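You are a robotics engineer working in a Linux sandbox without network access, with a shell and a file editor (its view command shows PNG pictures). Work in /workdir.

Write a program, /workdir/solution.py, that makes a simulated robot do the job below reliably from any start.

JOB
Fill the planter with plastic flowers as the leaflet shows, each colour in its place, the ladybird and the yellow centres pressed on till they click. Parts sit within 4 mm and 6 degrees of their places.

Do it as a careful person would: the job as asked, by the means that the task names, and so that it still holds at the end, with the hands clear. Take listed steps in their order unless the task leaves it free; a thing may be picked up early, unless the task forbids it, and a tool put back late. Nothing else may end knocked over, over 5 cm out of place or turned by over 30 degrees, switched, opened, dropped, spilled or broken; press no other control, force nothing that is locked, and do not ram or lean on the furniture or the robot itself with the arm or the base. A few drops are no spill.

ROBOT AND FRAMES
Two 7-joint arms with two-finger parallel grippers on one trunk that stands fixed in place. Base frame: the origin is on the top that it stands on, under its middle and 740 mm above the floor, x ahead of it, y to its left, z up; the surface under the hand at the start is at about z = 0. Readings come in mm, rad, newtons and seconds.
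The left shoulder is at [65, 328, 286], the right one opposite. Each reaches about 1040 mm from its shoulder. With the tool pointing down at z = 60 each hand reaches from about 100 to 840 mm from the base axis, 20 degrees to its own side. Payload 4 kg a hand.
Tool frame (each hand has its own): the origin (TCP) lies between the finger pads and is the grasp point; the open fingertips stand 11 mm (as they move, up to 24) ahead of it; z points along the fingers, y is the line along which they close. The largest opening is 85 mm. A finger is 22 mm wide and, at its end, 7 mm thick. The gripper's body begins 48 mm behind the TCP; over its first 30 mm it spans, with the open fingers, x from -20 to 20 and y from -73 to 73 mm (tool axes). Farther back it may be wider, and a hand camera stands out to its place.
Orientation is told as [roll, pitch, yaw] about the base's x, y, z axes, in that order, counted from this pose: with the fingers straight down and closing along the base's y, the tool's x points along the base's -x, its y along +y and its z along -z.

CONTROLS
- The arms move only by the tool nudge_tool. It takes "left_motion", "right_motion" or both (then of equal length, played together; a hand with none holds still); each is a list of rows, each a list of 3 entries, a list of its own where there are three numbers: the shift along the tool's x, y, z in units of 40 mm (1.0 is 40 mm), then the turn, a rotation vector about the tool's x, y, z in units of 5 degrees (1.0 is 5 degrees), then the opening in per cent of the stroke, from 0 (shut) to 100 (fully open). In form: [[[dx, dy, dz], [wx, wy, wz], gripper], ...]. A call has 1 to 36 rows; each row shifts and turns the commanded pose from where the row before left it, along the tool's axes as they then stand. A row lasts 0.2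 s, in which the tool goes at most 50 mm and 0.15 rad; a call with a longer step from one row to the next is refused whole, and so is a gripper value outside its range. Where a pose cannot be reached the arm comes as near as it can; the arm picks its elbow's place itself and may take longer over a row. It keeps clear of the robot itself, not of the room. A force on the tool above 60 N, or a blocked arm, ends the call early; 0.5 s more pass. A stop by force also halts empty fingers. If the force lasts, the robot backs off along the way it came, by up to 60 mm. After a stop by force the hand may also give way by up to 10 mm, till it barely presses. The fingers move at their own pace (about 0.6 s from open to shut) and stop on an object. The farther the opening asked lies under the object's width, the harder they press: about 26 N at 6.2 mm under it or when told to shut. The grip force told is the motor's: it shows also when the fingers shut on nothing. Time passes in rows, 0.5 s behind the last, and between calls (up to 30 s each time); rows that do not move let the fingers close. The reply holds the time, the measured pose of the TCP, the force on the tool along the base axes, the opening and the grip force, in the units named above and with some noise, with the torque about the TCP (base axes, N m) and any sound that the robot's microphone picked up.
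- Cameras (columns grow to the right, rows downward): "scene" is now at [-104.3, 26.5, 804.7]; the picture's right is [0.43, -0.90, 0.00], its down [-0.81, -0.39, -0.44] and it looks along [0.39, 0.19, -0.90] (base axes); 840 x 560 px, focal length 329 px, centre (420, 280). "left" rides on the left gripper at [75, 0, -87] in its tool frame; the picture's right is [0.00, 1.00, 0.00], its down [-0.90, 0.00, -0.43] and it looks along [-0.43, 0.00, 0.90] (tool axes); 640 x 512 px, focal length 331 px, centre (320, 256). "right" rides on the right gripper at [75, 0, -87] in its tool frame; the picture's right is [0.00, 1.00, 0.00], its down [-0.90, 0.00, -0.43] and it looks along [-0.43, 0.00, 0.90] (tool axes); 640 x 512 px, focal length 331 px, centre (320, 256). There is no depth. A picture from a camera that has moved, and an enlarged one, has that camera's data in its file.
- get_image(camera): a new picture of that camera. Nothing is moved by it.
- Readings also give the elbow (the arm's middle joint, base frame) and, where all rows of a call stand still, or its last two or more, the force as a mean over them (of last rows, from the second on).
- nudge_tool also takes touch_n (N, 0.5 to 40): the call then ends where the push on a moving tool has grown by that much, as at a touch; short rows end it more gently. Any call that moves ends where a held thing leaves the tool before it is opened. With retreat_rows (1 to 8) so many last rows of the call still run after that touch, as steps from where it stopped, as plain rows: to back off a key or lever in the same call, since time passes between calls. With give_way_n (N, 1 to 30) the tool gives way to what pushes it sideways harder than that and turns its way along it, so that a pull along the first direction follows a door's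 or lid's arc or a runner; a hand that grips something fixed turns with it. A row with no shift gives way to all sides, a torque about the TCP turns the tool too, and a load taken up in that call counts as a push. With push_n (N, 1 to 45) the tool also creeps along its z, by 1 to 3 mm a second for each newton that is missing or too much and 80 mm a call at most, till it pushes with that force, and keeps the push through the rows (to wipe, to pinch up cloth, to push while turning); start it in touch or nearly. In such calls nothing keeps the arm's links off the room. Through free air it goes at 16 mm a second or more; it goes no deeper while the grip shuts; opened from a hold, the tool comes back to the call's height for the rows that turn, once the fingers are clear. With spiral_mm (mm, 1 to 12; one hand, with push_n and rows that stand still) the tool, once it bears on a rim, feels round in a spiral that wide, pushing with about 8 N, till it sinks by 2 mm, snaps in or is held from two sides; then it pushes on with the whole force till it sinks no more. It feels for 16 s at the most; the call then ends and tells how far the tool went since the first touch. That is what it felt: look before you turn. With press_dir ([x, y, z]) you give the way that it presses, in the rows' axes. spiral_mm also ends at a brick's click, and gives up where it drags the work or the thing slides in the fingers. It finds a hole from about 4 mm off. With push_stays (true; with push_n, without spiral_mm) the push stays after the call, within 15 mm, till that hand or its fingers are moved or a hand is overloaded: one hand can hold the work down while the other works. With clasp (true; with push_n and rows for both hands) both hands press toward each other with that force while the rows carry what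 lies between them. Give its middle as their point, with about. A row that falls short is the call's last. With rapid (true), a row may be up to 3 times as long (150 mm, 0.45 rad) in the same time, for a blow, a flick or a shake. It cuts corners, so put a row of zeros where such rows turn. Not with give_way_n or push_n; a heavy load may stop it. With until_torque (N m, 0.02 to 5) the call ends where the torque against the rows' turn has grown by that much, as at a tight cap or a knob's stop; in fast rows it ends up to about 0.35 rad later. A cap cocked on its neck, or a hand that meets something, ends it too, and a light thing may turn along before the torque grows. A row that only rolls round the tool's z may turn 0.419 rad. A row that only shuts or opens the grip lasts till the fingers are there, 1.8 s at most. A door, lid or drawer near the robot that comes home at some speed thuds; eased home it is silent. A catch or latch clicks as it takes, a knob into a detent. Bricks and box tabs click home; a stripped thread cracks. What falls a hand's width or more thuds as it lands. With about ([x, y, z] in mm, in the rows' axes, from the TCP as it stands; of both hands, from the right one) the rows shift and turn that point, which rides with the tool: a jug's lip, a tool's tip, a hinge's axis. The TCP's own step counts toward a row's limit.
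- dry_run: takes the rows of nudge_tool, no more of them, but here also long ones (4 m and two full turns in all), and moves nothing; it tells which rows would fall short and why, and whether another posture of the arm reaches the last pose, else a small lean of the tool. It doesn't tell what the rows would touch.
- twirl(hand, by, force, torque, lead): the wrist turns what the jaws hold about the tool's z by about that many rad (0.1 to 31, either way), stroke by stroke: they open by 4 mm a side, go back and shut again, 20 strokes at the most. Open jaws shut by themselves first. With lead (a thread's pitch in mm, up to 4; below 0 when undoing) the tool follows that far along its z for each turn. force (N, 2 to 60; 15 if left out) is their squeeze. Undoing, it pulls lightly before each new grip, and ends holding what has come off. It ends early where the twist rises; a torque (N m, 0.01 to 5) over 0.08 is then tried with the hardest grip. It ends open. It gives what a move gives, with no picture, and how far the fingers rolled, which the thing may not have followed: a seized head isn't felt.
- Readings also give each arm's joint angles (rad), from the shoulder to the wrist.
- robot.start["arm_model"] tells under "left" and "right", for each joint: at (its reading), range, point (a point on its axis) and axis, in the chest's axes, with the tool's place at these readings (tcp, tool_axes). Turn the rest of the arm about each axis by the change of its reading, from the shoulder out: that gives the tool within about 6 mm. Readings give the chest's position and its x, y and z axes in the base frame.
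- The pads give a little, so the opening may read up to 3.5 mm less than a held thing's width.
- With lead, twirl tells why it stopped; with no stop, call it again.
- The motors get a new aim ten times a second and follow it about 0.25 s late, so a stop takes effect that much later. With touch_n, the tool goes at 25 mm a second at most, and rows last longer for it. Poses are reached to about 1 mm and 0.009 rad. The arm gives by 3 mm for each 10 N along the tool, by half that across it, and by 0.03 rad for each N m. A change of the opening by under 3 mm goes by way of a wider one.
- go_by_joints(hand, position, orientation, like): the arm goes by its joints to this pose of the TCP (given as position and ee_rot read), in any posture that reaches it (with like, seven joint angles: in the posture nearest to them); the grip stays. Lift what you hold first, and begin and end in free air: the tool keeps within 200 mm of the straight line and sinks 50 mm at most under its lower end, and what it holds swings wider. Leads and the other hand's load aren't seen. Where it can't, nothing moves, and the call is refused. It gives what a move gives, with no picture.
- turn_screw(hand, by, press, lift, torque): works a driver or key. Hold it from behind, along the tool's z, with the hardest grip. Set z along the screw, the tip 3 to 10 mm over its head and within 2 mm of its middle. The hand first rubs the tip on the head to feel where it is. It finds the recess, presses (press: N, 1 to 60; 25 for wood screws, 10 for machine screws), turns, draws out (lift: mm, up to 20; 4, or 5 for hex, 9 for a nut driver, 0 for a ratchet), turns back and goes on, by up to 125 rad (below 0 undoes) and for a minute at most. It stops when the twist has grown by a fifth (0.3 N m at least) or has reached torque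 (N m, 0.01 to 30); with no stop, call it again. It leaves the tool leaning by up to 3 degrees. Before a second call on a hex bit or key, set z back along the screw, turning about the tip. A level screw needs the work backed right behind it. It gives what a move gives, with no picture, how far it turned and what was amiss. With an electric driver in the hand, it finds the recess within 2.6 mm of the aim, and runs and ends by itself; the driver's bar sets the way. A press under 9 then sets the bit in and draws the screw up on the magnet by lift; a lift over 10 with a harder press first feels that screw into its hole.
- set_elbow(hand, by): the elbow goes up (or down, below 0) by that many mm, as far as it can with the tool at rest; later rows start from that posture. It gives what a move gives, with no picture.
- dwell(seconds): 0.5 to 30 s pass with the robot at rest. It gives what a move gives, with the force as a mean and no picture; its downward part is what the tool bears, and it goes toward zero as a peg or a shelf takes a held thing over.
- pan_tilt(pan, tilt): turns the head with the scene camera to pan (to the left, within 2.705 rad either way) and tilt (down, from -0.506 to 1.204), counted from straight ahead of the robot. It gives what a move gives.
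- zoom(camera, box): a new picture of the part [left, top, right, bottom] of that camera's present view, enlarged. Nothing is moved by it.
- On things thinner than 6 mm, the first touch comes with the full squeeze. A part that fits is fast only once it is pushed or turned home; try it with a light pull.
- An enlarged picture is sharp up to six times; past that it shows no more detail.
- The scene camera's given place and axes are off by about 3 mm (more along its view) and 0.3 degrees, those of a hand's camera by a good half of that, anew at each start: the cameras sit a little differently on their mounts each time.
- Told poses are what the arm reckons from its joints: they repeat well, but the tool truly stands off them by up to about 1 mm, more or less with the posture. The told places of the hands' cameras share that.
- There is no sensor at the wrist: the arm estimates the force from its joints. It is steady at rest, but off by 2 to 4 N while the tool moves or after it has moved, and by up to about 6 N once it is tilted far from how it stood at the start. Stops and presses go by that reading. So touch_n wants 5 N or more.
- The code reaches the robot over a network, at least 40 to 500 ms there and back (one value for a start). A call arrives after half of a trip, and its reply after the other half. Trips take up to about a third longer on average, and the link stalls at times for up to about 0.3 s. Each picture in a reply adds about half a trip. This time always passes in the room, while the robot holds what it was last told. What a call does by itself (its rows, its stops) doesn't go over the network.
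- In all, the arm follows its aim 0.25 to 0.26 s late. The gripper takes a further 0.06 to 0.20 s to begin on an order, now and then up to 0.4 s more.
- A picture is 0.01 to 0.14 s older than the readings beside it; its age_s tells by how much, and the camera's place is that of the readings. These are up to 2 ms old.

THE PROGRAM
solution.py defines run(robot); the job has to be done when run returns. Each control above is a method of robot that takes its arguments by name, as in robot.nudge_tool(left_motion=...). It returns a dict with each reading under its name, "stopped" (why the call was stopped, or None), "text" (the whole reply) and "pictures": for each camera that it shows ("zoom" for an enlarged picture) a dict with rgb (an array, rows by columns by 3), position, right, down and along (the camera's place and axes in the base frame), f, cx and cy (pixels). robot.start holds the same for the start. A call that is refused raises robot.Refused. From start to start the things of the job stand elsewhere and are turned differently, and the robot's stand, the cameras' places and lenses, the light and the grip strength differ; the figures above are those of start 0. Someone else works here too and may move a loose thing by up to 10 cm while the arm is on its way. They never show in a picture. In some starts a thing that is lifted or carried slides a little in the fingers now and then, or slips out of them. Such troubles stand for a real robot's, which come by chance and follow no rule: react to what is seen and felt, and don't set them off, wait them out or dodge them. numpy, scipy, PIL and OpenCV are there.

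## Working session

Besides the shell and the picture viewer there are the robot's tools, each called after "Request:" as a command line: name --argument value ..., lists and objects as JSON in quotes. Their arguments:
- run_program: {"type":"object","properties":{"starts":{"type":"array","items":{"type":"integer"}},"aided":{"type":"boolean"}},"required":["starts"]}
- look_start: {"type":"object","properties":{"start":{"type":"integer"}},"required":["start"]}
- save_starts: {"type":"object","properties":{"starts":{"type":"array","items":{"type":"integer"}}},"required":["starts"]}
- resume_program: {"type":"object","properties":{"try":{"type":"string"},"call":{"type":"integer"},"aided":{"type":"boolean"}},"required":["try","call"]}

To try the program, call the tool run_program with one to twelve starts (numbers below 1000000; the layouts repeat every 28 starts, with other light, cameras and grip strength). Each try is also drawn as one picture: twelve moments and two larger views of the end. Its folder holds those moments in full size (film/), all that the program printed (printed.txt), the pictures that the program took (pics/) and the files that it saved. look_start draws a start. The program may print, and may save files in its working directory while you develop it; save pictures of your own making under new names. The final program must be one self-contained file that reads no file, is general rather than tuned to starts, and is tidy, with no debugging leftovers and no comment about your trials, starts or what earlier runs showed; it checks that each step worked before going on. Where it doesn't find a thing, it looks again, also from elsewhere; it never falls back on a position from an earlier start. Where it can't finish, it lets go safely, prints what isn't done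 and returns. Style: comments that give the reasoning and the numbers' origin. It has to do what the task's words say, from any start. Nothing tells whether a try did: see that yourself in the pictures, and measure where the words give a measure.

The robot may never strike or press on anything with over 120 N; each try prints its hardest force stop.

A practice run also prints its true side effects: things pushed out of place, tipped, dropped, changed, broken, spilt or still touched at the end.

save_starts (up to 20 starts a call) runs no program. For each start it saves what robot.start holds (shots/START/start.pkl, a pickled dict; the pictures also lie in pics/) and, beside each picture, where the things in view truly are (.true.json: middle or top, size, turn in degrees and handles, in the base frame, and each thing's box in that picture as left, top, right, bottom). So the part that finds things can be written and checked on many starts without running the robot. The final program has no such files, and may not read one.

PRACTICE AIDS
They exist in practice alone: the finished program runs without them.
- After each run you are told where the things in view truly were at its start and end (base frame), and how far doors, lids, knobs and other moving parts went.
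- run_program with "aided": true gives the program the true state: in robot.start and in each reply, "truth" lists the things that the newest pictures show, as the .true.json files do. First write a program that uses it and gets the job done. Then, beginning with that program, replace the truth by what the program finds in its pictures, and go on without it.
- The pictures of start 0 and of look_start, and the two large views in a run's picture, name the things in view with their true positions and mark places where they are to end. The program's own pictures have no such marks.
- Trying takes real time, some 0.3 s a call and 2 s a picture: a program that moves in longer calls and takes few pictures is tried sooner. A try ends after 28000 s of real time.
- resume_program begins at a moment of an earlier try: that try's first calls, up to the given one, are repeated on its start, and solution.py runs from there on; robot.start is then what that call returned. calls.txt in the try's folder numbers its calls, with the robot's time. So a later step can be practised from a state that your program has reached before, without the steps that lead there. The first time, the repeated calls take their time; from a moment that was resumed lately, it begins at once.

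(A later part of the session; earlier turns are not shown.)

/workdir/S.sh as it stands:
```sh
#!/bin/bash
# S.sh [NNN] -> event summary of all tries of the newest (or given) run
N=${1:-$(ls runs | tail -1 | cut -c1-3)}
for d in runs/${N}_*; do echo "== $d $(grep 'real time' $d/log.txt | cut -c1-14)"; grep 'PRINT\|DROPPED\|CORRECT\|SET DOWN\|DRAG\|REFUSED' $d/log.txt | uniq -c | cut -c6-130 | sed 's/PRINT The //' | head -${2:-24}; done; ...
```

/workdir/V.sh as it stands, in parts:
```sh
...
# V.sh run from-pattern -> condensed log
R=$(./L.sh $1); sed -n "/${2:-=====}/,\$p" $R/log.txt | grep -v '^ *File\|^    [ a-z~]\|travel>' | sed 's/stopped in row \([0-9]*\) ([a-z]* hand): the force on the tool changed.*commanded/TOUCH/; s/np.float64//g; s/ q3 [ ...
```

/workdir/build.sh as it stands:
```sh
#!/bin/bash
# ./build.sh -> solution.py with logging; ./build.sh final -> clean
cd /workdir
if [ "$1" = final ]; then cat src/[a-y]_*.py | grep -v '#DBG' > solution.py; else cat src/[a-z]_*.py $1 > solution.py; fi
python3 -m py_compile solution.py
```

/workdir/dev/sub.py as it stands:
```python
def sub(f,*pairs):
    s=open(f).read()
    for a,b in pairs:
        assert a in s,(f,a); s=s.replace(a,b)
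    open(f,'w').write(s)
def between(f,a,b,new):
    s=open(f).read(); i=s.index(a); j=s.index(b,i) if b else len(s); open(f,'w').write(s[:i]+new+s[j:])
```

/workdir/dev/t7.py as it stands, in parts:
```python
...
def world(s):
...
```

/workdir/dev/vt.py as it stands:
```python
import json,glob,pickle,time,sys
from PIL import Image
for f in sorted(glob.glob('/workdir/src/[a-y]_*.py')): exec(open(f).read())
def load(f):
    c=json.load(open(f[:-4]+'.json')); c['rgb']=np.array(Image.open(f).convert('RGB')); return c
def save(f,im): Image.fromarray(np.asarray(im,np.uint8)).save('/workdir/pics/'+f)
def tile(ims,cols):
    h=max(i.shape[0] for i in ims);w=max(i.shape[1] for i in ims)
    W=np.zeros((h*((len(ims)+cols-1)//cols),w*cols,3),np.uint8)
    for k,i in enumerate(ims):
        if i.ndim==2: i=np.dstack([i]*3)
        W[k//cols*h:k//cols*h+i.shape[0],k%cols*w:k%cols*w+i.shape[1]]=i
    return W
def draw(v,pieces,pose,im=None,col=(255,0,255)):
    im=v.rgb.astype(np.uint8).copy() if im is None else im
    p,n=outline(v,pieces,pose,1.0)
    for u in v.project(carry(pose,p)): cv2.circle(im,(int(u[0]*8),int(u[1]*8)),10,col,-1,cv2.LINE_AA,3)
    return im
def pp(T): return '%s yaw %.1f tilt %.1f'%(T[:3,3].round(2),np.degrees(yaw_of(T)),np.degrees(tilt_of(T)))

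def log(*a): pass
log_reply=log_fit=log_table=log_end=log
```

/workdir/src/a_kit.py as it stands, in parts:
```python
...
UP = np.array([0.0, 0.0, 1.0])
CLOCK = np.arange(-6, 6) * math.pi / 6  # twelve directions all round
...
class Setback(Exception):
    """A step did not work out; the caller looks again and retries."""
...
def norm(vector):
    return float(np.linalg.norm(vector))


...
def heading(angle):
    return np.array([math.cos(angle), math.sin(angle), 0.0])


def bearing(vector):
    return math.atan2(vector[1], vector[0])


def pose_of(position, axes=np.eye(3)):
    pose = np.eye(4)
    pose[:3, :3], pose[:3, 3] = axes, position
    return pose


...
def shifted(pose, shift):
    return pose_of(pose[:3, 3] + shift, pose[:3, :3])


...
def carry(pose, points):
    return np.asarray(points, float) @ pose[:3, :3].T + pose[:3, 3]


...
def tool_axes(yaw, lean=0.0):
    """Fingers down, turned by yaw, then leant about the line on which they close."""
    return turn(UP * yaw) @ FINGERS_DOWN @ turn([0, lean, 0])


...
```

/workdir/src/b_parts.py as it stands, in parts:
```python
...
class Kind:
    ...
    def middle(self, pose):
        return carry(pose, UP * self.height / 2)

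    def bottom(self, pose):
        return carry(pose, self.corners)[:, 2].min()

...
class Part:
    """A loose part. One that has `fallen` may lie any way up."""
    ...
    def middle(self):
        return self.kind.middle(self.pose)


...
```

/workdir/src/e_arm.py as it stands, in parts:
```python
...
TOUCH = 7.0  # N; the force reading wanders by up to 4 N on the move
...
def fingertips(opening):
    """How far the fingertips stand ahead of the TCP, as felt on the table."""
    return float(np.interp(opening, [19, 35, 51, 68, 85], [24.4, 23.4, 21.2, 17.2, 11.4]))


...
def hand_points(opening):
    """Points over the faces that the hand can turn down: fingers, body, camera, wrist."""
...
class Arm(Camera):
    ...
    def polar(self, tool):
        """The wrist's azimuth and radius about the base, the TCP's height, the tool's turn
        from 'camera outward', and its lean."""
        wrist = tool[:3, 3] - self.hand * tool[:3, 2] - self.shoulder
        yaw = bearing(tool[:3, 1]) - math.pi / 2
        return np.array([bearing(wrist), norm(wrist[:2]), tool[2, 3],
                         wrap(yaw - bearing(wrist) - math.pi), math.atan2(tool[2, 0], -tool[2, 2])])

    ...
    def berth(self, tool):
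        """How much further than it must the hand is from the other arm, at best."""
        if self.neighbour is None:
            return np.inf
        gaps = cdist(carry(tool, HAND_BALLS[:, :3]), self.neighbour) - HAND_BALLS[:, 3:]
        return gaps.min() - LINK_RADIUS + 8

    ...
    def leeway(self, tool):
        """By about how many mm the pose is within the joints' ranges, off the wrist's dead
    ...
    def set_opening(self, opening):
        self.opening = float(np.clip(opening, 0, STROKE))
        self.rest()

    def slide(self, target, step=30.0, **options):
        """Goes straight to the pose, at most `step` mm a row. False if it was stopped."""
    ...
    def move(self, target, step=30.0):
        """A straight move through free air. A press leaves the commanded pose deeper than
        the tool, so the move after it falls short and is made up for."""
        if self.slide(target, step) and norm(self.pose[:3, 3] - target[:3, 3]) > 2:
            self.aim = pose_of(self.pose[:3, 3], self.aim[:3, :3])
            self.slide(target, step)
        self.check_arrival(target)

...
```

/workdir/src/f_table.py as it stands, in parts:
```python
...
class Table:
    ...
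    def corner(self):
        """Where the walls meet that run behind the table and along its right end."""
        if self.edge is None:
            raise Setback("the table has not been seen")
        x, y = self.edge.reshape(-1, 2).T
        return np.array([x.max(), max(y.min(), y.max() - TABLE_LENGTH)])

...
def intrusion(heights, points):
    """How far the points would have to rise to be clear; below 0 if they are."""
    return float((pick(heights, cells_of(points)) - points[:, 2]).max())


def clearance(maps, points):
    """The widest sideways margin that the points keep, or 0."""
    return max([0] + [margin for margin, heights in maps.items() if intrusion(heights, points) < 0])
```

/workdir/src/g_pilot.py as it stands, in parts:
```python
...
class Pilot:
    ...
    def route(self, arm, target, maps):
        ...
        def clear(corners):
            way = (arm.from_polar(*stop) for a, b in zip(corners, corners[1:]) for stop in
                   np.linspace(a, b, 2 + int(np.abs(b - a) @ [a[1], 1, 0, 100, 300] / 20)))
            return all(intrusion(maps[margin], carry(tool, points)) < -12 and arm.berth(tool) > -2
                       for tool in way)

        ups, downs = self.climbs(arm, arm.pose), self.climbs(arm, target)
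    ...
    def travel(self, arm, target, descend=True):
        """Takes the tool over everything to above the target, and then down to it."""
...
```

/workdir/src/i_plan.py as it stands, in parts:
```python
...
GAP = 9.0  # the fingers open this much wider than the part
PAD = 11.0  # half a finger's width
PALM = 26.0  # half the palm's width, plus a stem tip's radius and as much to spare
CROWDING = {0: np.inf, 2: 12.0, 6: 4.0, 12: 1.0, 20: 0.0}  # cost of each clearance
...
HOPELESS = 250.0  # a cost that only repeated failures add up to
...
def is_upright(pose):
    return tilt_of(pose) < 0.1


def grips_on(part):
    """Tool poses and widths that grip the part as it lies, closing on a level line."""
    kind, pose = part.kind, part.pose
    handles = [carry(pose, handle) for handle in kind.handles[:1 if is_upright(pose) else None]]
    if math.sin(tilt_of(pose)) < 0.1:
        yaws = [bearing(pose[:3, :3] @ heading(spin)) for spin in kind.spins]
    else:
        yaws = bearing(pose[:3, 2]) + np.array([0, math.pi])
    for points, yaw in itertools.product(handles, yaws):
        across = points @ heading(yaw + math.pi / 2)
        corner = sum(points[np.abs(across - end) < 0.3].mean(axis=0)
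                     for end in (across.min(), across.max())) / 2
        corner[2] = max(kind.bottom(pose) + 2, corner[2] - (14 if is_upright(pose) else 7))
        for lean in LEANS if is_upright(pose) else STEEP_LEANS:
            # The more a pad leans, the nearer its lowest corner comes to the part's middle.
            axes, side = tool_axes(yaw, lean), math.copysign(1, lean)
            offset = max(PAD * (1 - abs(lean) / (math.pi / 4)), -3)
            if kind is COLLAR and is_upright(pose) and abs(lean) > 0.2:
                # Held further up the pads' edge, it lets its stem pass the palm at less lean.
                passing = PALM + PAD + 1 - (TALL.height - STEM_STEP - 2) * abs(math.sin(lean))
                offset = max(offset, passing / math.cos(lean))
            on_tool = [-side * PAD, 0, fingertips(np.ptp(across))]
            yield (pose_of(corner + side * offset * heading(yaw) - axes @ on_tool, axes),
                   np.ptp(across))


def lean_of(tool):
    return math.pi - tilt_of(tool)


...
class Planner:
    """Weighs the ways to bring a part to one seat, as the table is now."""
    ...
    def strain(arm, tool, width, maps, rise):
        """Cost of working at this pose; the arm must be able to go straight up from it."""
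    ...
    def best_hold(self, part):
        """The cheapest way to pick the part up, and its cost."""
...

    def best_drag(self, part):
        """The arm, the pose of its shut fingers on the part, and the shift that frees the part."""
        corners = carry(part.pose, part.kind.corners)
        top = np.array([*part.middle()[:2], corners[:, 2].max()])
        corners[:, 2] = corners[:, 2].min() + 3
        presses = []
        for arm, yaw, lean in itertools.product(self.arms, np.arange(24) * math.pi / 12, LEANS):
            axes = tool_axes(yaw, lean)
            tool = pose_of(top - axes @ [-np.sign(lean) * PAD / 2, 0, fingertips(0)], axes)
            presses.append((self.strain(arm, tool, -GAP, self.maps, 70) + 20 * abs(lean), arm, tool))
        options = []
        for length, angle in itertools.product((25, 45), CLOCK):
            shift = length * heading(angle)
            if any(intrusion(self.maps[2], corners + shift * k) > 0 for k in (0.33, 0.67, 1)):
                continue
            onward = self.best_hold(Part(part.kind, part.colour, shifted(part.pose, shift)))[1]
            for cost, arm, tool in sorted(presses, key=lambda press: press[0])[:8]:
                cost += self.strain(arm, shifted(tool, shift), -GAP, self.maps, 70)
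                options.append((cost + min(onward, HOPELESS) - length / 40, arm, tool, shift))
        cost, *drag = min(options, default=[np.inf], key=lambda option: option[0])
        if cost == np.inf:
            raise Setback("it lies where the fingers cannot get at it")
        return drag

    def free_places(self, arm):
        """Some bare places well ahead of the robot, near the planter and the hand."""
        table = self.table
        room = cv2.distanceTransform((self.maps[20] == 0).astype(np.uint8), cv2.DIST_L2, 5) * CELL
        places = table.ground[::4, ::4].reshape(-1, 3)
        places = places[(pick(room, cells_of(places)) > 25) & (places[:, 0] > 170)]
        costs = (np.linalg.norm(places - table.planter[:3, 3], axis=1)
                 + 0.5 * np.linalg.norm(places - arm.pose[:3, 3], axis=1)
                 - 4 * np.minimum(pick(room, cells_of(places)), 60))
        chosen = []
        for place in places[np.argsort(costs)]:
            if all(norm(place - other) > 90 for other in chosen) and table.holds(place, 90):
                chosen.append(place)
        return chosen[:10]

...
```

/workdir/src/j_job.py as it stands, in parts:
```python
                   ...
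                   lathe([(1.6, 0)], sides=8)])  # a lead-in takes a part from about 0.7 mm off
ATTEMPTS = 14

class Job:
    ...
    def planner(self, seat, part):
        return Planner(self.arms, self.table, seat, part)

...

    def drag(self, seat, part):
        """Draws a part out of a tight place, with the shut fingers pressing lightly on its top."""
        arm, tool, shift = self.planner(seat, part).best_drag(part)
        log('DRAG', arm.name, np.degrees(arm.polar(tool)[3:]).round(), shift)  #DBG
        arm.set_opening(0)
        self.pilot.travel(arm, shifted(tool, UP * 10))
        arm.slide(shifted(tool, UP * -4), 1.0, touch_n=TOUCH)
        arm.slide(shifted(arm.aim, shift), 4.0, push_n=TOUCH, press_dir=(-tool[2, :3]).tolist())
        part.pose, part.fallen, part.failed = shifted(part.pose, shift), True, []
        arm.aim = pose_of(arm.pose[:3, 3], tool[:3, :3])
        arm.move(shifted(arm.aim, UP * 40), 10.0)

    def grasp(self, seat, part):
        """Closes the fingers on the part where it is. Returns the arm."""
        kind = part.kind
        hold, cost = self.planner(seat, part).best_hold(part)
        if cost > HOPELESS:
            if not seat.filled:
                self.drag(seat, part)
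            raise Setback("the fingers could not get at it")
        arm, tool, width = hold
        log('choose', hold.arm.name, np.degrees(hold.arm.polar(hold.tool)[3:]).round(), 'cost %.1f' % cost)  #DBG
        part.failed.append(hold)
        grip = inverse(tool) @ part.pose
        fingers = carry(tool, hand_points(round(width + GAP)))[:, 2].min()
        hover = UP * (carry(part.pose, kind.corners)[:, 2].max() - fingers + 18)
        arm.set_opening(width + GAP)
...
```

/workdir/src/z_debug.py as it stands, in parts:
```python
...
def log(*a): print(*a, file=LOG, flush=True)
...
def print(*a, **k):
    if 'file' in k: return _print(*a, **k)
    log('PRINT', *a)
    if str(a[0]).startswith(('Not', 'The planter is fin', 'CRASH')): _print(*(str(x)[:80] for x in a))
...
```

```bash
cd /workdir && (timeout 550 python3 dev/t7.py 0 4 10 13 25 27 17 5 | cut -c1-220); sed -n '/===== yellow centre of flower 3 1/,$p' runs/029_start32/log.txt | sed 's/np.float64//g; s/stopped in row \([0-9]*\) ([a-z]* hand): the force on the tool changed.*commanded/TOUCH/' | grep -v 'travel>follow\|set_opening' | cut -c1-150 | head -110
```

```text
0 centre [ 94. -72.] d260 1l0 | seats 0 0 0 0 0 0 5 5 5 1 1 2 1 0 0 0 0 0 0
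4 collar [134. 248.] d111 24r26; centre [ 148. -255.] d116 2l5; centre [  44. -248.] d83 9l20 | seats 0 0 0 0 0 0 5 5 5 2 1 2 1 0 0 0 0 0 0
10  | seats 0 0 0 2 0 0 20 5 5 3 1 2 1 4 3 0 0 0 0
13 head [189. 370.] d135 1r0; collar [ 80. 164.] d167 7r15 | seats 0 0 0 0 0 0 5 5 5 2 1 1 1 0 0 0 0 0 0
25 head [156. 209.] d154 2r5; centre [  76. -230.] d101 5l15 | seats 0 0 0 0 0 0 5 5 5 1 1 2 1 0 0 0 0 0 0
27 head [167. 257.] d129 1r0; collar [183. 336.] d123 7r15; centre [113.  16.] d318 2r0; centre [152. -63.] d283 1l0 | seats 0 0 0 0 0 0 5 5 5 2 1 2 1 0 0 0 0 0 0
17 centre [174. 342.] d115 10l34 | seats 0 0 2 0 0 3 5 8 11 1 1 3 2 0 0 0 0 2 1
5 collar [219. 352.] d161 7r15 | seats 0 0 0 0 0 0 5 5 5 2 1 2 1 0 0 0 0 0 0
===== yellow centre of flower 3 1 cpu 103 real 1000
  . l 1134.6 hover>travel>move [99.5, -145.9, 159.3] [-0.001, -0.004, 1.048] F [0.7, 0.7, 0.7] w 58.1 0.1 q3 -0.042  
#167 sight centre [  44.26 -247.87    0.08] yaw 0.0 tilt 0.0 share 1.00
choose left [-142.  -20.] cost 8.3
SWING REFUSED
  . l 1149.0 follow>move>check_arrival [39.1, -214.6, 179.7] [-0.005, -0.286, -1.024] F [0.8, 0.2, -1.4] w 26.7 0.2 q3 0.014  
PRINT The yellow centre of flower 3: the left arm did not arrive (it fell short).
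===== yellow centre of flower 3 2 cpu 105 real 1014
  . l 1169.9 hover>travel>move [244.5, -348.2, 159.4] [0.002, 0.0, 0.782] F [0.5, -0.4, 0.5] w 26.7 0.1 q3 0.009  
#168 sight centre [ 252.52 -357.67    0.02] yaw 0.0 tilt 0.0 share 1.00
choose left [-47.   5.] cost 1.5
  . l 1175.7 grasp>travel>move [253.0, -357.0, 55.8] [0.0, 0.084, 1.042] F [0.3, 2.1, 0.4] w 26.7 0.0 q3 -0.012  
#169 sight centre [ 252.37 -357.62    0.04] yaw 0.0 tilt 0.0 share 1.00
  . l 1177.2 attempt>grasp>move [253.0, -356.9, 56.3] [0.0, 0.084, 1.042] F [0.0, 0.6, 0.3] w 26.7 0.1 q3 -0.012  
  . l 1179.2 work_through>attempt>grasp [253.0, -356.7, 27.2] [0.0, 0.084, 1.042] F [1.0, -0.3, 1.1] w 26.7 0.2 q3 -0.014  
grip [-1.3   0.   27.55] 17.5
#170 hold centre [ 253.38 -357.96   -0.09] yaw -0.0 tilt 0.0 share 1.00
  . l 1182.4 work_through>attempt>move [252.9, -356.3, 57.6] [0.0, 0.084, 1.051] F [1.8, -1.3, -1.7] w 17.5 41.0 q3 -0.016  
  . l 1194.2 put>travel>move [163.2, 29.4, 210.1] [0.002, 0.084, 2.229] F [1.3, 2.1, -0.7] w 17.5 40.8 q3 -0.003  
#171 hold centre [165.32  28.97 182.26] yaw 67.4 tilt 0.0 share 1.00
   in hand [ 0.05  0.06 -0.13] yaw 0.0 tilt 0.0 slid 0.2 share 1.00 17.5
#172 planter  [214.   -37.33   0.  ] yaw -142.8 tilt 0.0 share 0.99
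  . l 1196.3 attempt>put>move [163.2, 29.4, 210.0] [0.002, 0.084, 2.229] F [0.9, 2.2, -1.1] w 17.5 41.0 q3 -0.003  
#173 tip tall stem [220.28 -45.33  12.  ] yaw 0.0 tilt 0.0 share 1.00
  . l 1198.3 attempt>put>move [219.8, -44.8, 209.3] [0.002, 0.082, 2.229] F [0.9, 0.4, -1.2] w 17.5 40.9 q3 0.016  
  . l 1199.5 put>settle>move [219.3, -44.4, 189.6] [0.002, 0.084, 2.229] F [2.4, -0.1, 0.3] w 17.5 40.8 q3 0.014  
#174 hold centre [221.58 -45.3  161.56] yaw 67.4 tilt 0.0 share 1.00
   in hand [ 0.06  0.07 -0.25] yaw 0.0 tilt 0.0 slid 0.1 share 1.00 17.5
  . l 1202.1 put>push_home>lower [219.3, -44.9, 176.8] [0.003, 0.084, 2.229] F [1.2, -0.6, 3.3] w 17.5 40.6 q3 0.012  ['heard: snap']
lowered: short 0.1  snap  [0.  0.2]
  . l 1205.5 put>push_home>move [219.6, -44.2, 221.0] [0.003, 0.084, 2.229] F [0.5, 1.4, 0.8] w 26.4 0.0 q3 0.005  
#175 placed centre [219.98 -44.69 149.16] yaw -142.8 tilt 0.0 share 1.00
   off [-0.3  -0.52  0.16] yaw 0.0 tilt 0.0 trust 1.00
===== pink head of flower 5 1 cpu 109 real 1064
  . l 1213.4 hover>travel>move [429.1, 191.5, 157.7] [0.0, 0.0, 1.894] F [2.1, 0.3, -1.4] w 26.1 0.0 q3 0.002  
#176 sight head [436.23 193.4   -0.06] yaw -18.3 tilt 0.0 share 0.85
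choose left [-125.    0.] cost 0.4
  . l 1222.6 grasp>travel>move [435.1, 194.5, 50.1] [0.0, -0.002, 0.627] F [1.2, 1.1, 0.3] w 56.1 0.2 q3 -0.024  
#177 sight head [436.4  192.94  -0.09] yaw -18.3 tilt 0.0 share 0.86
  . l 1224.1 attempt>grasp>move [435.1, 194.7, 50.5] [-0.002, -0.004, 0.627] F [1.7, 0.2, -0.9] w 56.1 0.1 q3 -0.024  
  . l 1226.1 work_through>attempt>grasp [435.1, 194.2, 24.2] [-0.002, -0.002, 0.627] F [2.4, -0.5, -0.2] w 56.1 0.1 q3 -0.024  
grip [-0.18 -1.53 24.49] 47.5
#178 hold head [437.03 192.9   -0.37] yaw -18.5 tilt 1.6 share 0.83
  . l 1230.0 work_through>attempt>move [435.0, 194.6, 54.5] [-0.002, -0.004, 0.627] F [1.4, -0.6, -0.8] w 47.5 40.7 q3 -0.014  
  . l 1242.0 put>travel>move [100.6, -86.4, 206.3] [-0.002, 0.002, 2.225] F [3.5, -0.6, -1.3] w 47.5 40.4 q3 0.012  
#179 hold head [102.42 -85.68 181.34] yaw 73.2 tilt 1.5 share 0.92
   in hand [-0.06  0.04 -0.34] yaw 0.2 tilt 1.3 slid 0.9 share 0.92 47.5
#180 planter  [214.36 -38.03   0.  ] yaw -142.8 tilt 0.0 share 1.00
  . l 1244.7 attempt>put>move [100.6, -86.4, 206.3] [-0.002, 0.002, 2.225] F [3.1, -0.5, -0.6] w 47.5 40.4 q3 0.012  
#181 tip tall stem [ 124.06 -117.23   12.  ] yaw 0.0 tilt 0.0 share 1.00
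  . l 1246.4 attempt>put>move [123.3, -118.1, 206.7] [-0.021, -0.009, 2.225] F [2.8, -0.7, -1.0] w 47.5 40.8 q3 0.021  
  . l 1247.6 put>settle>move [122.9, -117.9, 186.6] [-0.021, -0.007, 2.225] F [2.2, -0.2, 1.2] w 47.5 40.7 q3 0.019  
  . l 1248.6 attempt>put>settle [122.8, -119.3, 192.7] [-0.021, -0.007, 2.225] F [1.3, -1.3, -1.2] w 47.5 41.2 q3 0.017  
  . l 1249.7 attempt>put>settle [122.9, -119.0, 187.0] [-0.021, -0.007, 2.225] F [1.3, -0.4, 1.4] w 47.5 40.8 q3 0.017  
#182 hold head [ 125.19 -118.04  162.92] yaw 72.8 tilt 2.6 share 0.83
   in hand [-0.29 -0.39  0.48] yaw -0.3 tilt 0.0 slid 1.6 share 0.83 47.5
  . l 1251.7 put>settle>move [123.0, -117.9, 186.8] [0.0, 0.005, 2.234] F [1.7, -1.1, -0.8] w 47.5 40.4 q3 0.014  
#183 hold head [ 125.12 -117.34  162.61] yaw 73.4 tilt 1.5 share 0.84
   in hand [-0.28 -0.4   0.48] yaw -0.2 tilt 0.0 slid 0.0 share 0.84 47.5
  . l 1255.7 put>push_home>lower [123.0, -117.7, 161.2] [0.0, 0.007, 2.234] F [1.8, -0.2, 3.8] w 47.5 41.0 q3 0.01  
lowered: short 1.2   [ 0.2 -0.3]
  . l 1259.1 put>push_home>move [122.8, -117.7, 203.9] [0.0, 0.005, 2.234] F [2.5, -1.3, -0.7] w 56.8 0.1 q3 0.007  
#184 placed head [ 124.42 -116.89  136.09] yaw -142.9 tilt 0.0 share 0.84
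   off [-0.68 -1.57  0.09] yaw -0.1 tilt 0.0 trust 0.84
===== yellow centre of flower 5 1 cpu 115 real 1114
  . l 1263.2 hover>travel>move [-15.8, -144.1, 159.5] [-0.002, -0.002, 2.096] F [1.1, 1.0, -1.3] w 56.8 0.1 q3 -0.04  
#185 sight centre [  43.96 -248.01    0.15] yaw 0.0 tilt 0.0 share 1.00
choose left [-142.  -20.] cost 21.4
SWING REFUSED
  . l 1282.2 follow>move>check_arrival [38.5, -211.3, 195.1] [-0.007, -0.279, -1.026] F [0.5, 0.1, -0.2] w 26.7 0.0 q3 -0.012  
PRINT The yellow centre of flower 5: the left arm did not arrive (it fell short).
===== yellow centre of flower 5 2 cpu 117 real 1129
  . l 1296.8 hover>travel>move [-15.5, -143.8, 158.8] [0.004, 0.0, 2.098] F [0.8, -1.4, 0.0] w 26.7 0.2 q3 -0.009  
#186 sight centre [  43.97 -247.9     0.21] yaw 0.0 tilt 0.0 share 1.00
choose left [-142.  -20.] cost 72.4
SWING REFUSED
  . l 1315.2 follow>move>check_arrival [38.3, -211.5, 194.8] [-0.005, -0.278, -1.025] F [1.4, 0.0, -1.4] w 26.7 0.0 q3 0.003  
PRINT The yellow centre of flower 5: the left arm did not arrive (it fell short).
===== yellow centre of flower 5 3 cpu 120 real 1151
  . l 1329.3 hover>travel>move [-16.3, -143.7, 159.3] [0.002, 0.0, 2.089] F [1.7, 0.4, 0.6] w 26.7 0.1 q3 -0.024  
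#187 sight centre [  43.8  -248.01    0.26] yaw 0.0 tilt 0.0 share 1.00
DRAG left [-79.  40.] [45.  0.  0.]
  . l 1353.7 drag>travel>move [53.4, -242.0, 45.1] [0.003, 0.694, 0.524] F [0.7, -0.8, 0.4] w 0.0 32.9 q3 -0.175  
  . l 1356.9 attempt>grasp>drag [54.0, -242.3, 37.1] [0.0, 0.693, 0.524] F [0.3, -0.4, 2.2] w 0.0 30.8 q3 -0.183 TOUCH pose now l 
  . l 1360.1 attempt>grasp>drag [95.9, -243.1, 25.4] [0.002, 0.702, 0.522] F [-4.0, -0.9, 7.4] w 0.0 32.8 q3 -0.168  
  . l 1361.8 grasp>drag>move [98.4, -242.3, 61.7] [0.0, 0.702, 0.522] F [-0.4, -0.1, -0.2] w 0.0 33.1 q3 -0.157  
  . l 1362.8 grasp>drag>move [96.6, -243.3, 65.5] [0.002, 0.702, 0.522] F [-0.4, 1.0, -0.6] w 0.0 32.7 q3 -0.157  
PRINT The yellow centre of flower 5: the fingers could not get at it.
===== yellow centre of flower 5 4 cpu 126 real 1180
  . l 1377.5 hover>travel>move [156.4, -199.8, 116.1] [0.002, 0.002, 2.141] F [1.1, 0.4, -1.3] w 0.0 32.3 q3 0.0  
  . l 1398.1 hover>travel>move [16.8, -207.2, 115.1] [0.0, 0.003, -0.471] F [2.3, -0.4, -1.3] w 85.1 0.1 q3 -0.054  
   fallen [((1.94), 0, 0), ((1.78), 1, 0), ((1.68), 13, -1), ((1.45), 90, 0)] overlap 0.94
#188 examine centre [  44.44 -248.02    0.01] yaw 2.8 tilt 0.0 share 1.00
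#189 examine centre [  44.44 -248.02    0.01] yaw 2.8 tilt 0.0 share 1.00
  . l 1415.4 hover>travel>move [-15.7, -144.5, 158.9] [0.0, 0.0, 2.091] F [0.9, -0.6, 0.6] w 85.1 0.0 q3 -0.01  
#190 sight centre [  44.56 -248.15    0.09] yaw 2.8 tilt 0.0 share 1.00
choose left [-138.  -20.] cost 134.5
SWING REFUSED
  . l 1433.3 follow>move>check_arrival [38.5, -215.1, 178.7] [-0.005, -0.288, -0.974] F [0.1, 0.9, -1.5] w 27.7 0.0 q3 0.019  
PRINT The yellow centre of flower 5: the left arm did not arrive (it fell short).
===== yellow centre of flower 5 5 cpu 132 real 1221
  . l 1440.5 hover>travel>move [115.6, -204.9, 115.5] [-0.002, 0.0, -1.075] F [3.0, -0.4, -0.3] w 27.7 0.1 q3 -0.049  
  . l 1466.9 hover>travel>move [-24.2, -201.7, 115.8] [-0.003, 0.001, 3.116] F [1.6, -1.8, -0.3] w 84.8 0.1 q3 -0.026  
   fallen [((1.96), 0, 0), ((1.75), 3, -1), ((1.53), 90, 0), ((1.51), 180, 0)] overlap 0.96
#191 examine centre [  44.54 -248.34   -0.01] yaw 2.1 tilt 0.0 share 1.00
#192 examine centre [  44.54 -248.34   -0.01] yaw 2.1 tilt 0.0 share 1.00
  . l 1479.3 hover>travel>move [-20.5, -147.5, 158.6] [-0.002, 0.002, 2.143] F [1.4, -0.7, -0.5] w 84.8 0.0 q3 -0.035  
#193 sight centre [  44.53 -248.22    0.06] yaw 2.1 tilt 0.0 share 1.00
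DRAG left [-79.  40.] [45.  0.  0.]
  . l 1506.3 drag>travel>move [54.4, -242.5, 45.5] [0.002, 0.7, 0.523] F [0.1, 0.8, 0.8] w 0.0 29.7 q3 -0.183  
```

```bash
cd /workdir && python3 - <<'E'
exec(open('/workdir/dev/sub.py').read())
between('src/i_plan.py','    def best_drag(self, part):','    def free_places(self, arm):','''    def best_shove(self, part):
        """How to free the part with the shut fingers, from beside it or else from on top of it.
        Returns the arm, the tool's first pose, the shift and whether the fingers are on top."""
        corners = carry(part.pose, part.kind.corners)
        top = np.array([*part.middle()[:2], corners[:, 2].max() + fingertips(0)])
        corners[:, 2] = corners[:, 2].min() + 3
        starts = [(shifted(tool, -side * (width / 2 + FINGER + GAP / 2) * tool[:3, 1]),
                   [bearing(side * tool[:3, 1])], False)
                  for tool, width in grips_on(part) for side in (-1, 1)]
        starts += [(pose_of(top, tool_axes(yaw)), CLOCK, True) for yaw in CLOCK]
        shoves = {}  # the cheapest of each length and rough direction
        for arm, (tool, angles, on_top) in itertools.product(self.arms, starts):
            first = self.strain(arm, tool, -GAP, self.maps, 70) + 10 * (lean_of(tool) + on_top)
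            for angle, length in itertools.product(angles, (30, 55) if first < np.inf else ()):
                shift, key = length * heading(angle), (length, round(2 * angle))
                cost = first + self.strain(arm, shifted(tool, shift), -GAP, self.maps, 70)
                if cost < shoves.get(key, [np.inf])[0] and all(
                        intrusion(self.maps[2], corners + shift * k) < 0 for k in (0.33, 0.67, 1)):
                    shoves[key] = cost, arm, tool, shift, on_top
        if not shoves:
            raise Setback("it lies where the fingers cannot get at it")

        def total(shove):
            cost, _, _, shift, _ = shove
            _, onward = self.best_hold(Part(part.kind, part.colour, shifted(part.pose, shift)))
            return cost + min(onward, HOPELESS) - norm(shift) / 40

        return min(shoves.values(), key=total)[1:]

''')
sub('src/i_plan.py',
("PAD = 11.0  # half a finger's width\n","PAD, FINGER = 11.0, 7.5  # half a finger's width, and its thickness\n"),
("corner[2] = max(kind.bottom(pose) + 2, corner[2] - (14 if is_upright(pose) else 7))",
 "spare, below = (2, 14) if is_upright(pose) else (1.2, 7)\n        corner[2] = max(kind.bottom(pose) + spare, corner[2] - below)"))
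between('src/j_job.py','    def drag(self, seat, part):','    def grasp(self, seat, part):','''    def shove(self, seat, part):
        """Slides a part out of a tight place with the shut fingers."""
        arm, tool, shift, on_top = self.planner(seat, part).best_shove(part)
        log('DRAG', arm.name, np.degrees(arm.polar(tool)[3:]).round(), shift, on_top)  #DBG
        arm.set_opening(0)
        self.pilot.travel(arm, shifted(tool, UP * 25))
        arm.slide(shifted(tool, UP * -4 * on_top), 1.5, touch_n=TOUCH)
        feel = {"push_n" if on_top else "touch_n": TOUCH}
        arm.slide(shifted(arm.aim, shift), 4.0, **feel)
        part.pose, part.fallen, part.failed = shifted(part.pose, shift), True, []
        arm.aim = pose_of(arm.pose[:3, 3], tool[:3, :3])
        arm.move(shifted(arm.aim, UP * 40), 10.0)

''')
sub('src/j_job.py',('self.drag(seat, part)','self.shove(seat, part)'),('ATTEMPTS = 14','ATTEMPTS = 24'))
E
cat > dev/t8.py <<'E'
__name__='x'
exec(open('/workdir/dev/t7.py').read())
np.set_printoptions(suppress=True,precision=2)
arms,t=world(4)
p=min(t.parts,key=lambda p:norm(p.middle()-[44,-248,7])); seat=t.seats[-1]
pl=Planner(arms,t,seat,p)
for a in arms[:1]:
  for tool,w in grips_on(p):
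    lw=min(a.leeway(shifted(tool,UP*z)) for z in (-3,70)); cl=clearance(pl.maps,carry(tool,hand_points(27)))
    if lw>-3 and cl: print(np.degrees(a.polar(tool)[3:]).round(),'leeway %.1f'%lw,'berth',[round(a.berth(shifted(tool,UP*z))) for z in (0,70,150)],cl)
t0=time.time(); a,tool,shift,top=pl.best_shove(p); print(a.name,np.degrees(a.polar(tool)[3:]),tool[:3,3],shift,top,time.time()-t0)
E
python3 dev/t8.py; cat exp/near.py; grep -n 'choose\|PRINT' runs/026_start32/log.txt | head
```

```text
[-155.  -15.] leeway 5.2 berth [13, 13, -7] 2
[-154.  -20.] leeway 5.3 berth [13, 13, 2] 12
[-152.  -26.] leeway 5.4 berth [13, 14, 13] 12
[-138.  -15.] leeway 4.6 berth [12, 12, -10] 2
[-136.  -20.] leeway 5.2 berth [13, 13, -1] 12
[-133.  -26.] leeway 5.4 berth [13, 14, 9] 12
[-119.  -20.] leeway 5.2 berth [13, 13, -7] 6
[-116.  -26.] leeway 5.3 berth [13, 13, 3] 6
[-112.  -34.] leeway 5.5 berth [14, 14, 14] 6
[-109.  -40.] leeway 5.6 berth [14, 14, 14] 6
[-100.  -26.] leeway 3.4 berth [9, 9, -5] 6
[-95. -34.] leeway 5.4 berth [13, 14, 7] 6
[-92. -40.] leeway 5.5 berth [14, 14, 14] 6
[-78. -40.] leeway 2.9 berth [7, 7, 6] 2
[-74.  40.] leeway 4.1 berth [10, 10, 10] 2
[-56.  40.] leeway 5.5 berth [14, 14, 14] 2
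[71. 40.] leeway 5.6 berth [14, 14, 14] 2
[88. 40.] leeway 5.5 berth [14, 14, 10] 2
[102.  40.] leeway 2.9 berth [7, 7, 4] 2
[106. -40.] leeway 4.1 berth [10, 10, 10] 2
[131. -26.] leeway 4.5 berth [11, 11, 11] 6
[151. -20.] leeway 5.2 berth [13, 13, 4] 6
[149. -26.] leeway 5.3 berth [13, 13, 13] 6
left [-151.37  -20.  ] [  22.86 -251.31   28.69] [51.68 18.81  0.  ] False 1.9472267627716064

# experiment: fetch the part nearest to an arm's base, then drag some parts
def run(robot):
    job = Job(robot); job.prepare(); t = job.table
    def sort_seat(p): return next(s for s in t.seats if s.kind is p.kind and s.colour == p.colour)
    for camera, whole in job.scout.vantages():
        job.scout.scan(camera, whole)
        if not job.scout.missing(CENTRE, 'yellow'): break
    part = min((p for p in t.parts if p.kind not in STEMS), key=lambda p: min(norm((p.middle() - a.shoulder)[:2]) for a in job.arms))
    seat = sort_seat(part)
    for k in range(3):
        log('=====', seat)
        try:
            job.approach(seat, part); arm = job.grasp(seat, part); arm.move(shifted(arm.aim, UP * 30), 12.0); job.unload(arm); break
        except job.setbacks as e: print(seat, e)
    for kind in (CENTRE, COLLAR, HEAD):
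        part = min((p for p in t.parts if p.kind is kind), key=lambda p: min(norm((p.middle() - a.shoulder)[:2]) for a in job.arms)); seat = sort_seat(part)
        log('=====', seat)
        try:
            job.approach(seat, part); log('PRINT before', pp(part.pose)); job.drag(seat, part); job.approach(seat, part); log('PRINT after', pp(part.pose))
        except job.setbacks as e: print(seat, e)
    job.finish()
99:choose left [-142.  -20.] cost 8.3
105:PRINT yellow centre of flower 2 the left arm did not arrive (None)
109:PRINT yellow centre of flower 2 the left arm did not arrive (None)
116:choose left [145. -20.] cost 12.4
143:PRINT before [ 148.41 -255.73   -0.  ] yaw 0.0 tilt 0.0
174:PRINT after [ 191.22 -256.23    0.05] yaw -2.3 tilt 0.0
188:PRINT before [134.59 248.77   0.01] yaw 54.9 tilt 0.0
215:PRINT after [135.09 207.3   -0.14] yaw 55.4 tilt 0.0
220:PRINT before [221.67 207.87  -0.06] yaw -30.2 tilt 0.0
243:PRINT after [222.62 168.08  -0.13] yaw 41.9 tilt 0.0
```

```bash
cd /workdir && python3 - <<'E'
exec(open('/workdir/dev/sub.py').read())
sub('src/g_pilot.py',
('''            return all(intrusion(maps[margin], carry(tool, points)) < -12 and arm.berth(tool) > -2
                       for tool in way)
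''','''            berth = min(margin, arm.berth(arm.pose), arm.berth(target)) - 4
            return all(intrusion(maps[margin], carry(tool, points)) < -12
                       and arm.berth(tool) > berth for tool in way)
'''))
sub('exp/near.py',('job.drag(','job.shove('))
E
./build.sh exp/near.py
```

```text
(no output)
```

Request:
run_program --starts '[32,25]' --aided true

```text
start 32: the program ran to its end; ended at 419 s after 205 calls; force stops 0; side effects: none; picture: runs/030_start32/film.png
truly, at the start (base frame, mm): marbled planter middle [213.0, -39.0, 24.0], turned -143.0 degrees; tall stem middle [485.0, -336.0, 78.0], turned -90.0 degrees; flower head middle [380.0, 395.0, 6.0], turned 87.0 degrees; leaf collar middle [274.0, 314.0, 7.0], turned -95.0 degrees; short stem middle [485.0, -428.0, 58.0], turned -90.0 degrees; flower head middle [447.0, -67.0, 6.0], turned 74.0 degrees; tall stem middle [485.0, -382.0, 78.0], turned -90.0 degrees; flower head middle [496.0, 361.0, 6.0], turned -95.0 degrees; leaf collar middle [134.0, 248.0, 7.0], turned 55.0 degrees; short stem middle [485.0, -290.0, 58.0], turned -90.0 degrees; flower head middle [219.0, 209.0, 6.0], turned 114.0 degrees; tall stem middle [485.0, -474.0, 78.0], turned -90.0 degrees; flower head middle [436.0, 195.0, 6.0], turned 53.0 degrees; leaf collar middle [501.0, 278.0, 7.0], turned 64.0 degrees; flower centre middle [148.0, -255.0, 7.0], turned 176.0 degrees; flower centre middle [44.0, -248.0, 7.0], turned -70.0 degrees
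truly, at the end (base frame, mm): marbled planter middle [125.0, -83.0, 24.0], turned -143.0 degrees; tall stem middle [485.0, -336.0, 78.0], turned -90.0 degrees; flower head middle [380.0, 395.0, 6.0], turned 87.0 degrees; leaf collar middle [274.0, 314.0, 7.0], turned -95.0 degrees; short stem middle [485.0, -428.0, 58.0], turned -90.0 degrees; flower head middle [447.0, -67.0, 6.0], turned 74.0 degrees; tall stem middle [485.0, -382.0, 78.0], turned -90.0 degrees; flower head middle [496.0, 361.0, 6.0], turned -95.0 degrees; leaf collar middle [134.0, 248.0, 7.0], turned 55.0 degrees; short stem middle [485.0, -290.0, 58.0], turned -90.0 degrees; flower head middle [221.0, 159.0, 6.0], turned 113.0 degrees; tall stem middle [485.0, -474.0, 78.0], turned -90.0 degrees; flower head middle [436.0, 195.0, 6.0], turned 53.0 degrees; leaf collar middle [501.0, 278.0, 7.0], turned 64.0 degrees; flower centre middle [186.0, -293.0, 7.0], turned 178.0 degrees; flower centre middle [212.0, -188.0, 7.0], turned 171.0 degrees
Not done: red ladybird, green short stem of flower 2, green short stem of flower 4, green

start 25: the program ran to its end; ended at 439 s after 226 calls; force stops 0; side effects: none; picture: runs/030_start25/film.png
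truly, at the start (base frame, mm): marbled planter middle [197.0, -104.0, 24.0], turned 95.0 degrees; tall stem middle [419.0, -308.0, 78.0], turned -100.0 degrees; flower head middle [428.0, 175.0, 6.0], turned -15.0 degrees; leaf collar middle [253.0, 154.0, 7.0], turned 13.0 degrees; short stem middle [402.0, -399.0, 58.0], turned -100.0 degrees; flower head middle [297.0, 12.0, 6.0], turned 164.0 degrees; tall stem middle [411.0, -354.0, 78.0], turned -100.0 degrees; flower head middle [335.0, 118.0, 6.0], turned 151.0 degrees; leaf collar middle [498.0, 409.0, 7.0], turned 33.0 degrees; short stem middle [427.0, -263.0, 58.0], turned -100.0 degrees; flower head middle [431.0, 299.0, 6.0], turned -130.0 degrees; tall stem middle [394.0, -444.0, 78.0], turned -100.0 degrees; flower head middle [156.0, 209.0, 6.0], turned 115.0 degrees; leaf collar middle [446.0, -5.0, 7.0], turned -109.0 degrees; flower centre middle [76.0, -230.0, 7.0], turned -101.0 degrees; flower centre middle [652.0, -448.0, 7.0], turned -104.0 degrees
truly, at the end (base frame, mm): marbled planter middle [197.0, -104.0, 24.0], turned 95.0 degrees; tall stem middle [419.0, -308.0, 78.0], turned -100.0 degrees; flower head middle [428.0, 175.0, 6.0], turned -15.0 degrees; leaf collar middle [266.0, 99.0, 7.0], turned 15.0 degrees; short stem middle [402.0, -399.0, 58.0], turned -100.0 degrees; flower head middle [297.0, 12.0, 6.0], turned 164.0 degrees; tall stem middle [411.0, -354.0, 78.0], turned -100.0 degrees; flower head middle [335.0, 118.0, 6.0], turned 151.0 degrees; leaf collar middle [498.0, 409.0, 7.0], turned 33.0 degrees; short stem middle [427.0, -263.0, 58.0], turned -100.0 degrees; flower head middle [431.0, 299.0, 6.0], turned -130.0 degrees; tall stem middle [394.0, -444.0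, 78.0], turned -100.0 degrees; flower head middle [199.0, 185.0, 6.0], turned 115.0 degrees; leaf collar middle [446.0, -5.0, 7.0], turned -109.0 degrees; flower centre middle [292.0, -77.0, 7.0], turned 125.0 degrees; flower centre middle [652.0, -448.0, 7.0], turned -104.0 degrees
Not done: red ladybird, green short stem of flower 2, green short stem of flower 4, green
```

```bash
cd /workdir && ./S.sh; ./build.sh
```

```text
== runs/030_start25 real time 387.
 1 SET DOWN [292.02 -75.99   0.03] yaw -135.0 tilt 0.2 [  0. -15.]
 1 PRINT before [ 160.84 -433.54   -0.02] yaw 0.0 tilt 0.0
 1 DRAG left [-66.  40.] [ 21.21 -21.21   0.  ] False
 1 PRINT yellow centre of flower 2 there is nowhere to look at it from
 1 PRINT before [253.56 152.69   0.01] yaw 13.4 tilt 0.0
 1 DRAG right [-56.   0.] [ 12.78 -53.5    0.  ] False
 1 PRINT after [267.03  98.33  -0.01] yaw 14.7 tilt 0.0
 1 PRINT before [157.84 206.36  -0.13] yaw -28.8 tilt 0.0
 1 DRAG right [-20.   0.] [ 47.63 -27.5    0.  ] True
 1 PRINT after [201.08 182.42  -0.11] yaw 43.1 tilt 0.0
 1 PRINT Not done: red ladybird, green short stem of flower 2, green short stem of flower 4, green tall stem of flower 1, gre
== runs/030_start32 real time 342.
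 1 SWING REFUSED
 1 PRINT yellow centre of flower 2 the left arm did not arrive (it fell short)
 1 SET DOWN [ 212.02 -187.99    0.03] yaw -120.2 tilt 0.2 [ 11. -20.]
 1 PRINT before [ 148.54 -255.22    0.03] yaw 0.0 tilt 0.0
 1 DRAG left [125.  -5.] [ 38.89 -38.89   0.  ] False
 1 PRINT after [ 186.56 -293.48    0.08] yaw 0.4 tilt 0.0
 1 PRINT before [134.78 249.09   0.04] yaw 55.0 tilt 0.0
 1 DRAG right [-113.    0.] [47.63 27.5   0.  ] True
 1 PRINT teal leaf collar of flower 1 the right arm did not arrive (it fell short)
 1 PRINT before [221.62 207.78  -0.03] yaw -30.1 tilt 0.0
 1 DRAG right [-13.   0.] [  0. -55.   0.] True
 1 PRINT after [222.67 158.82  -0.09] yaw 41.5 tilt 0.0
 1 PRINT Not done: red ladybird, green short stem of flower 2, green short stem of flower 4, green tall stem of flower 1, gre
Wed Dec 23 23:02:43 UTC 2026
```

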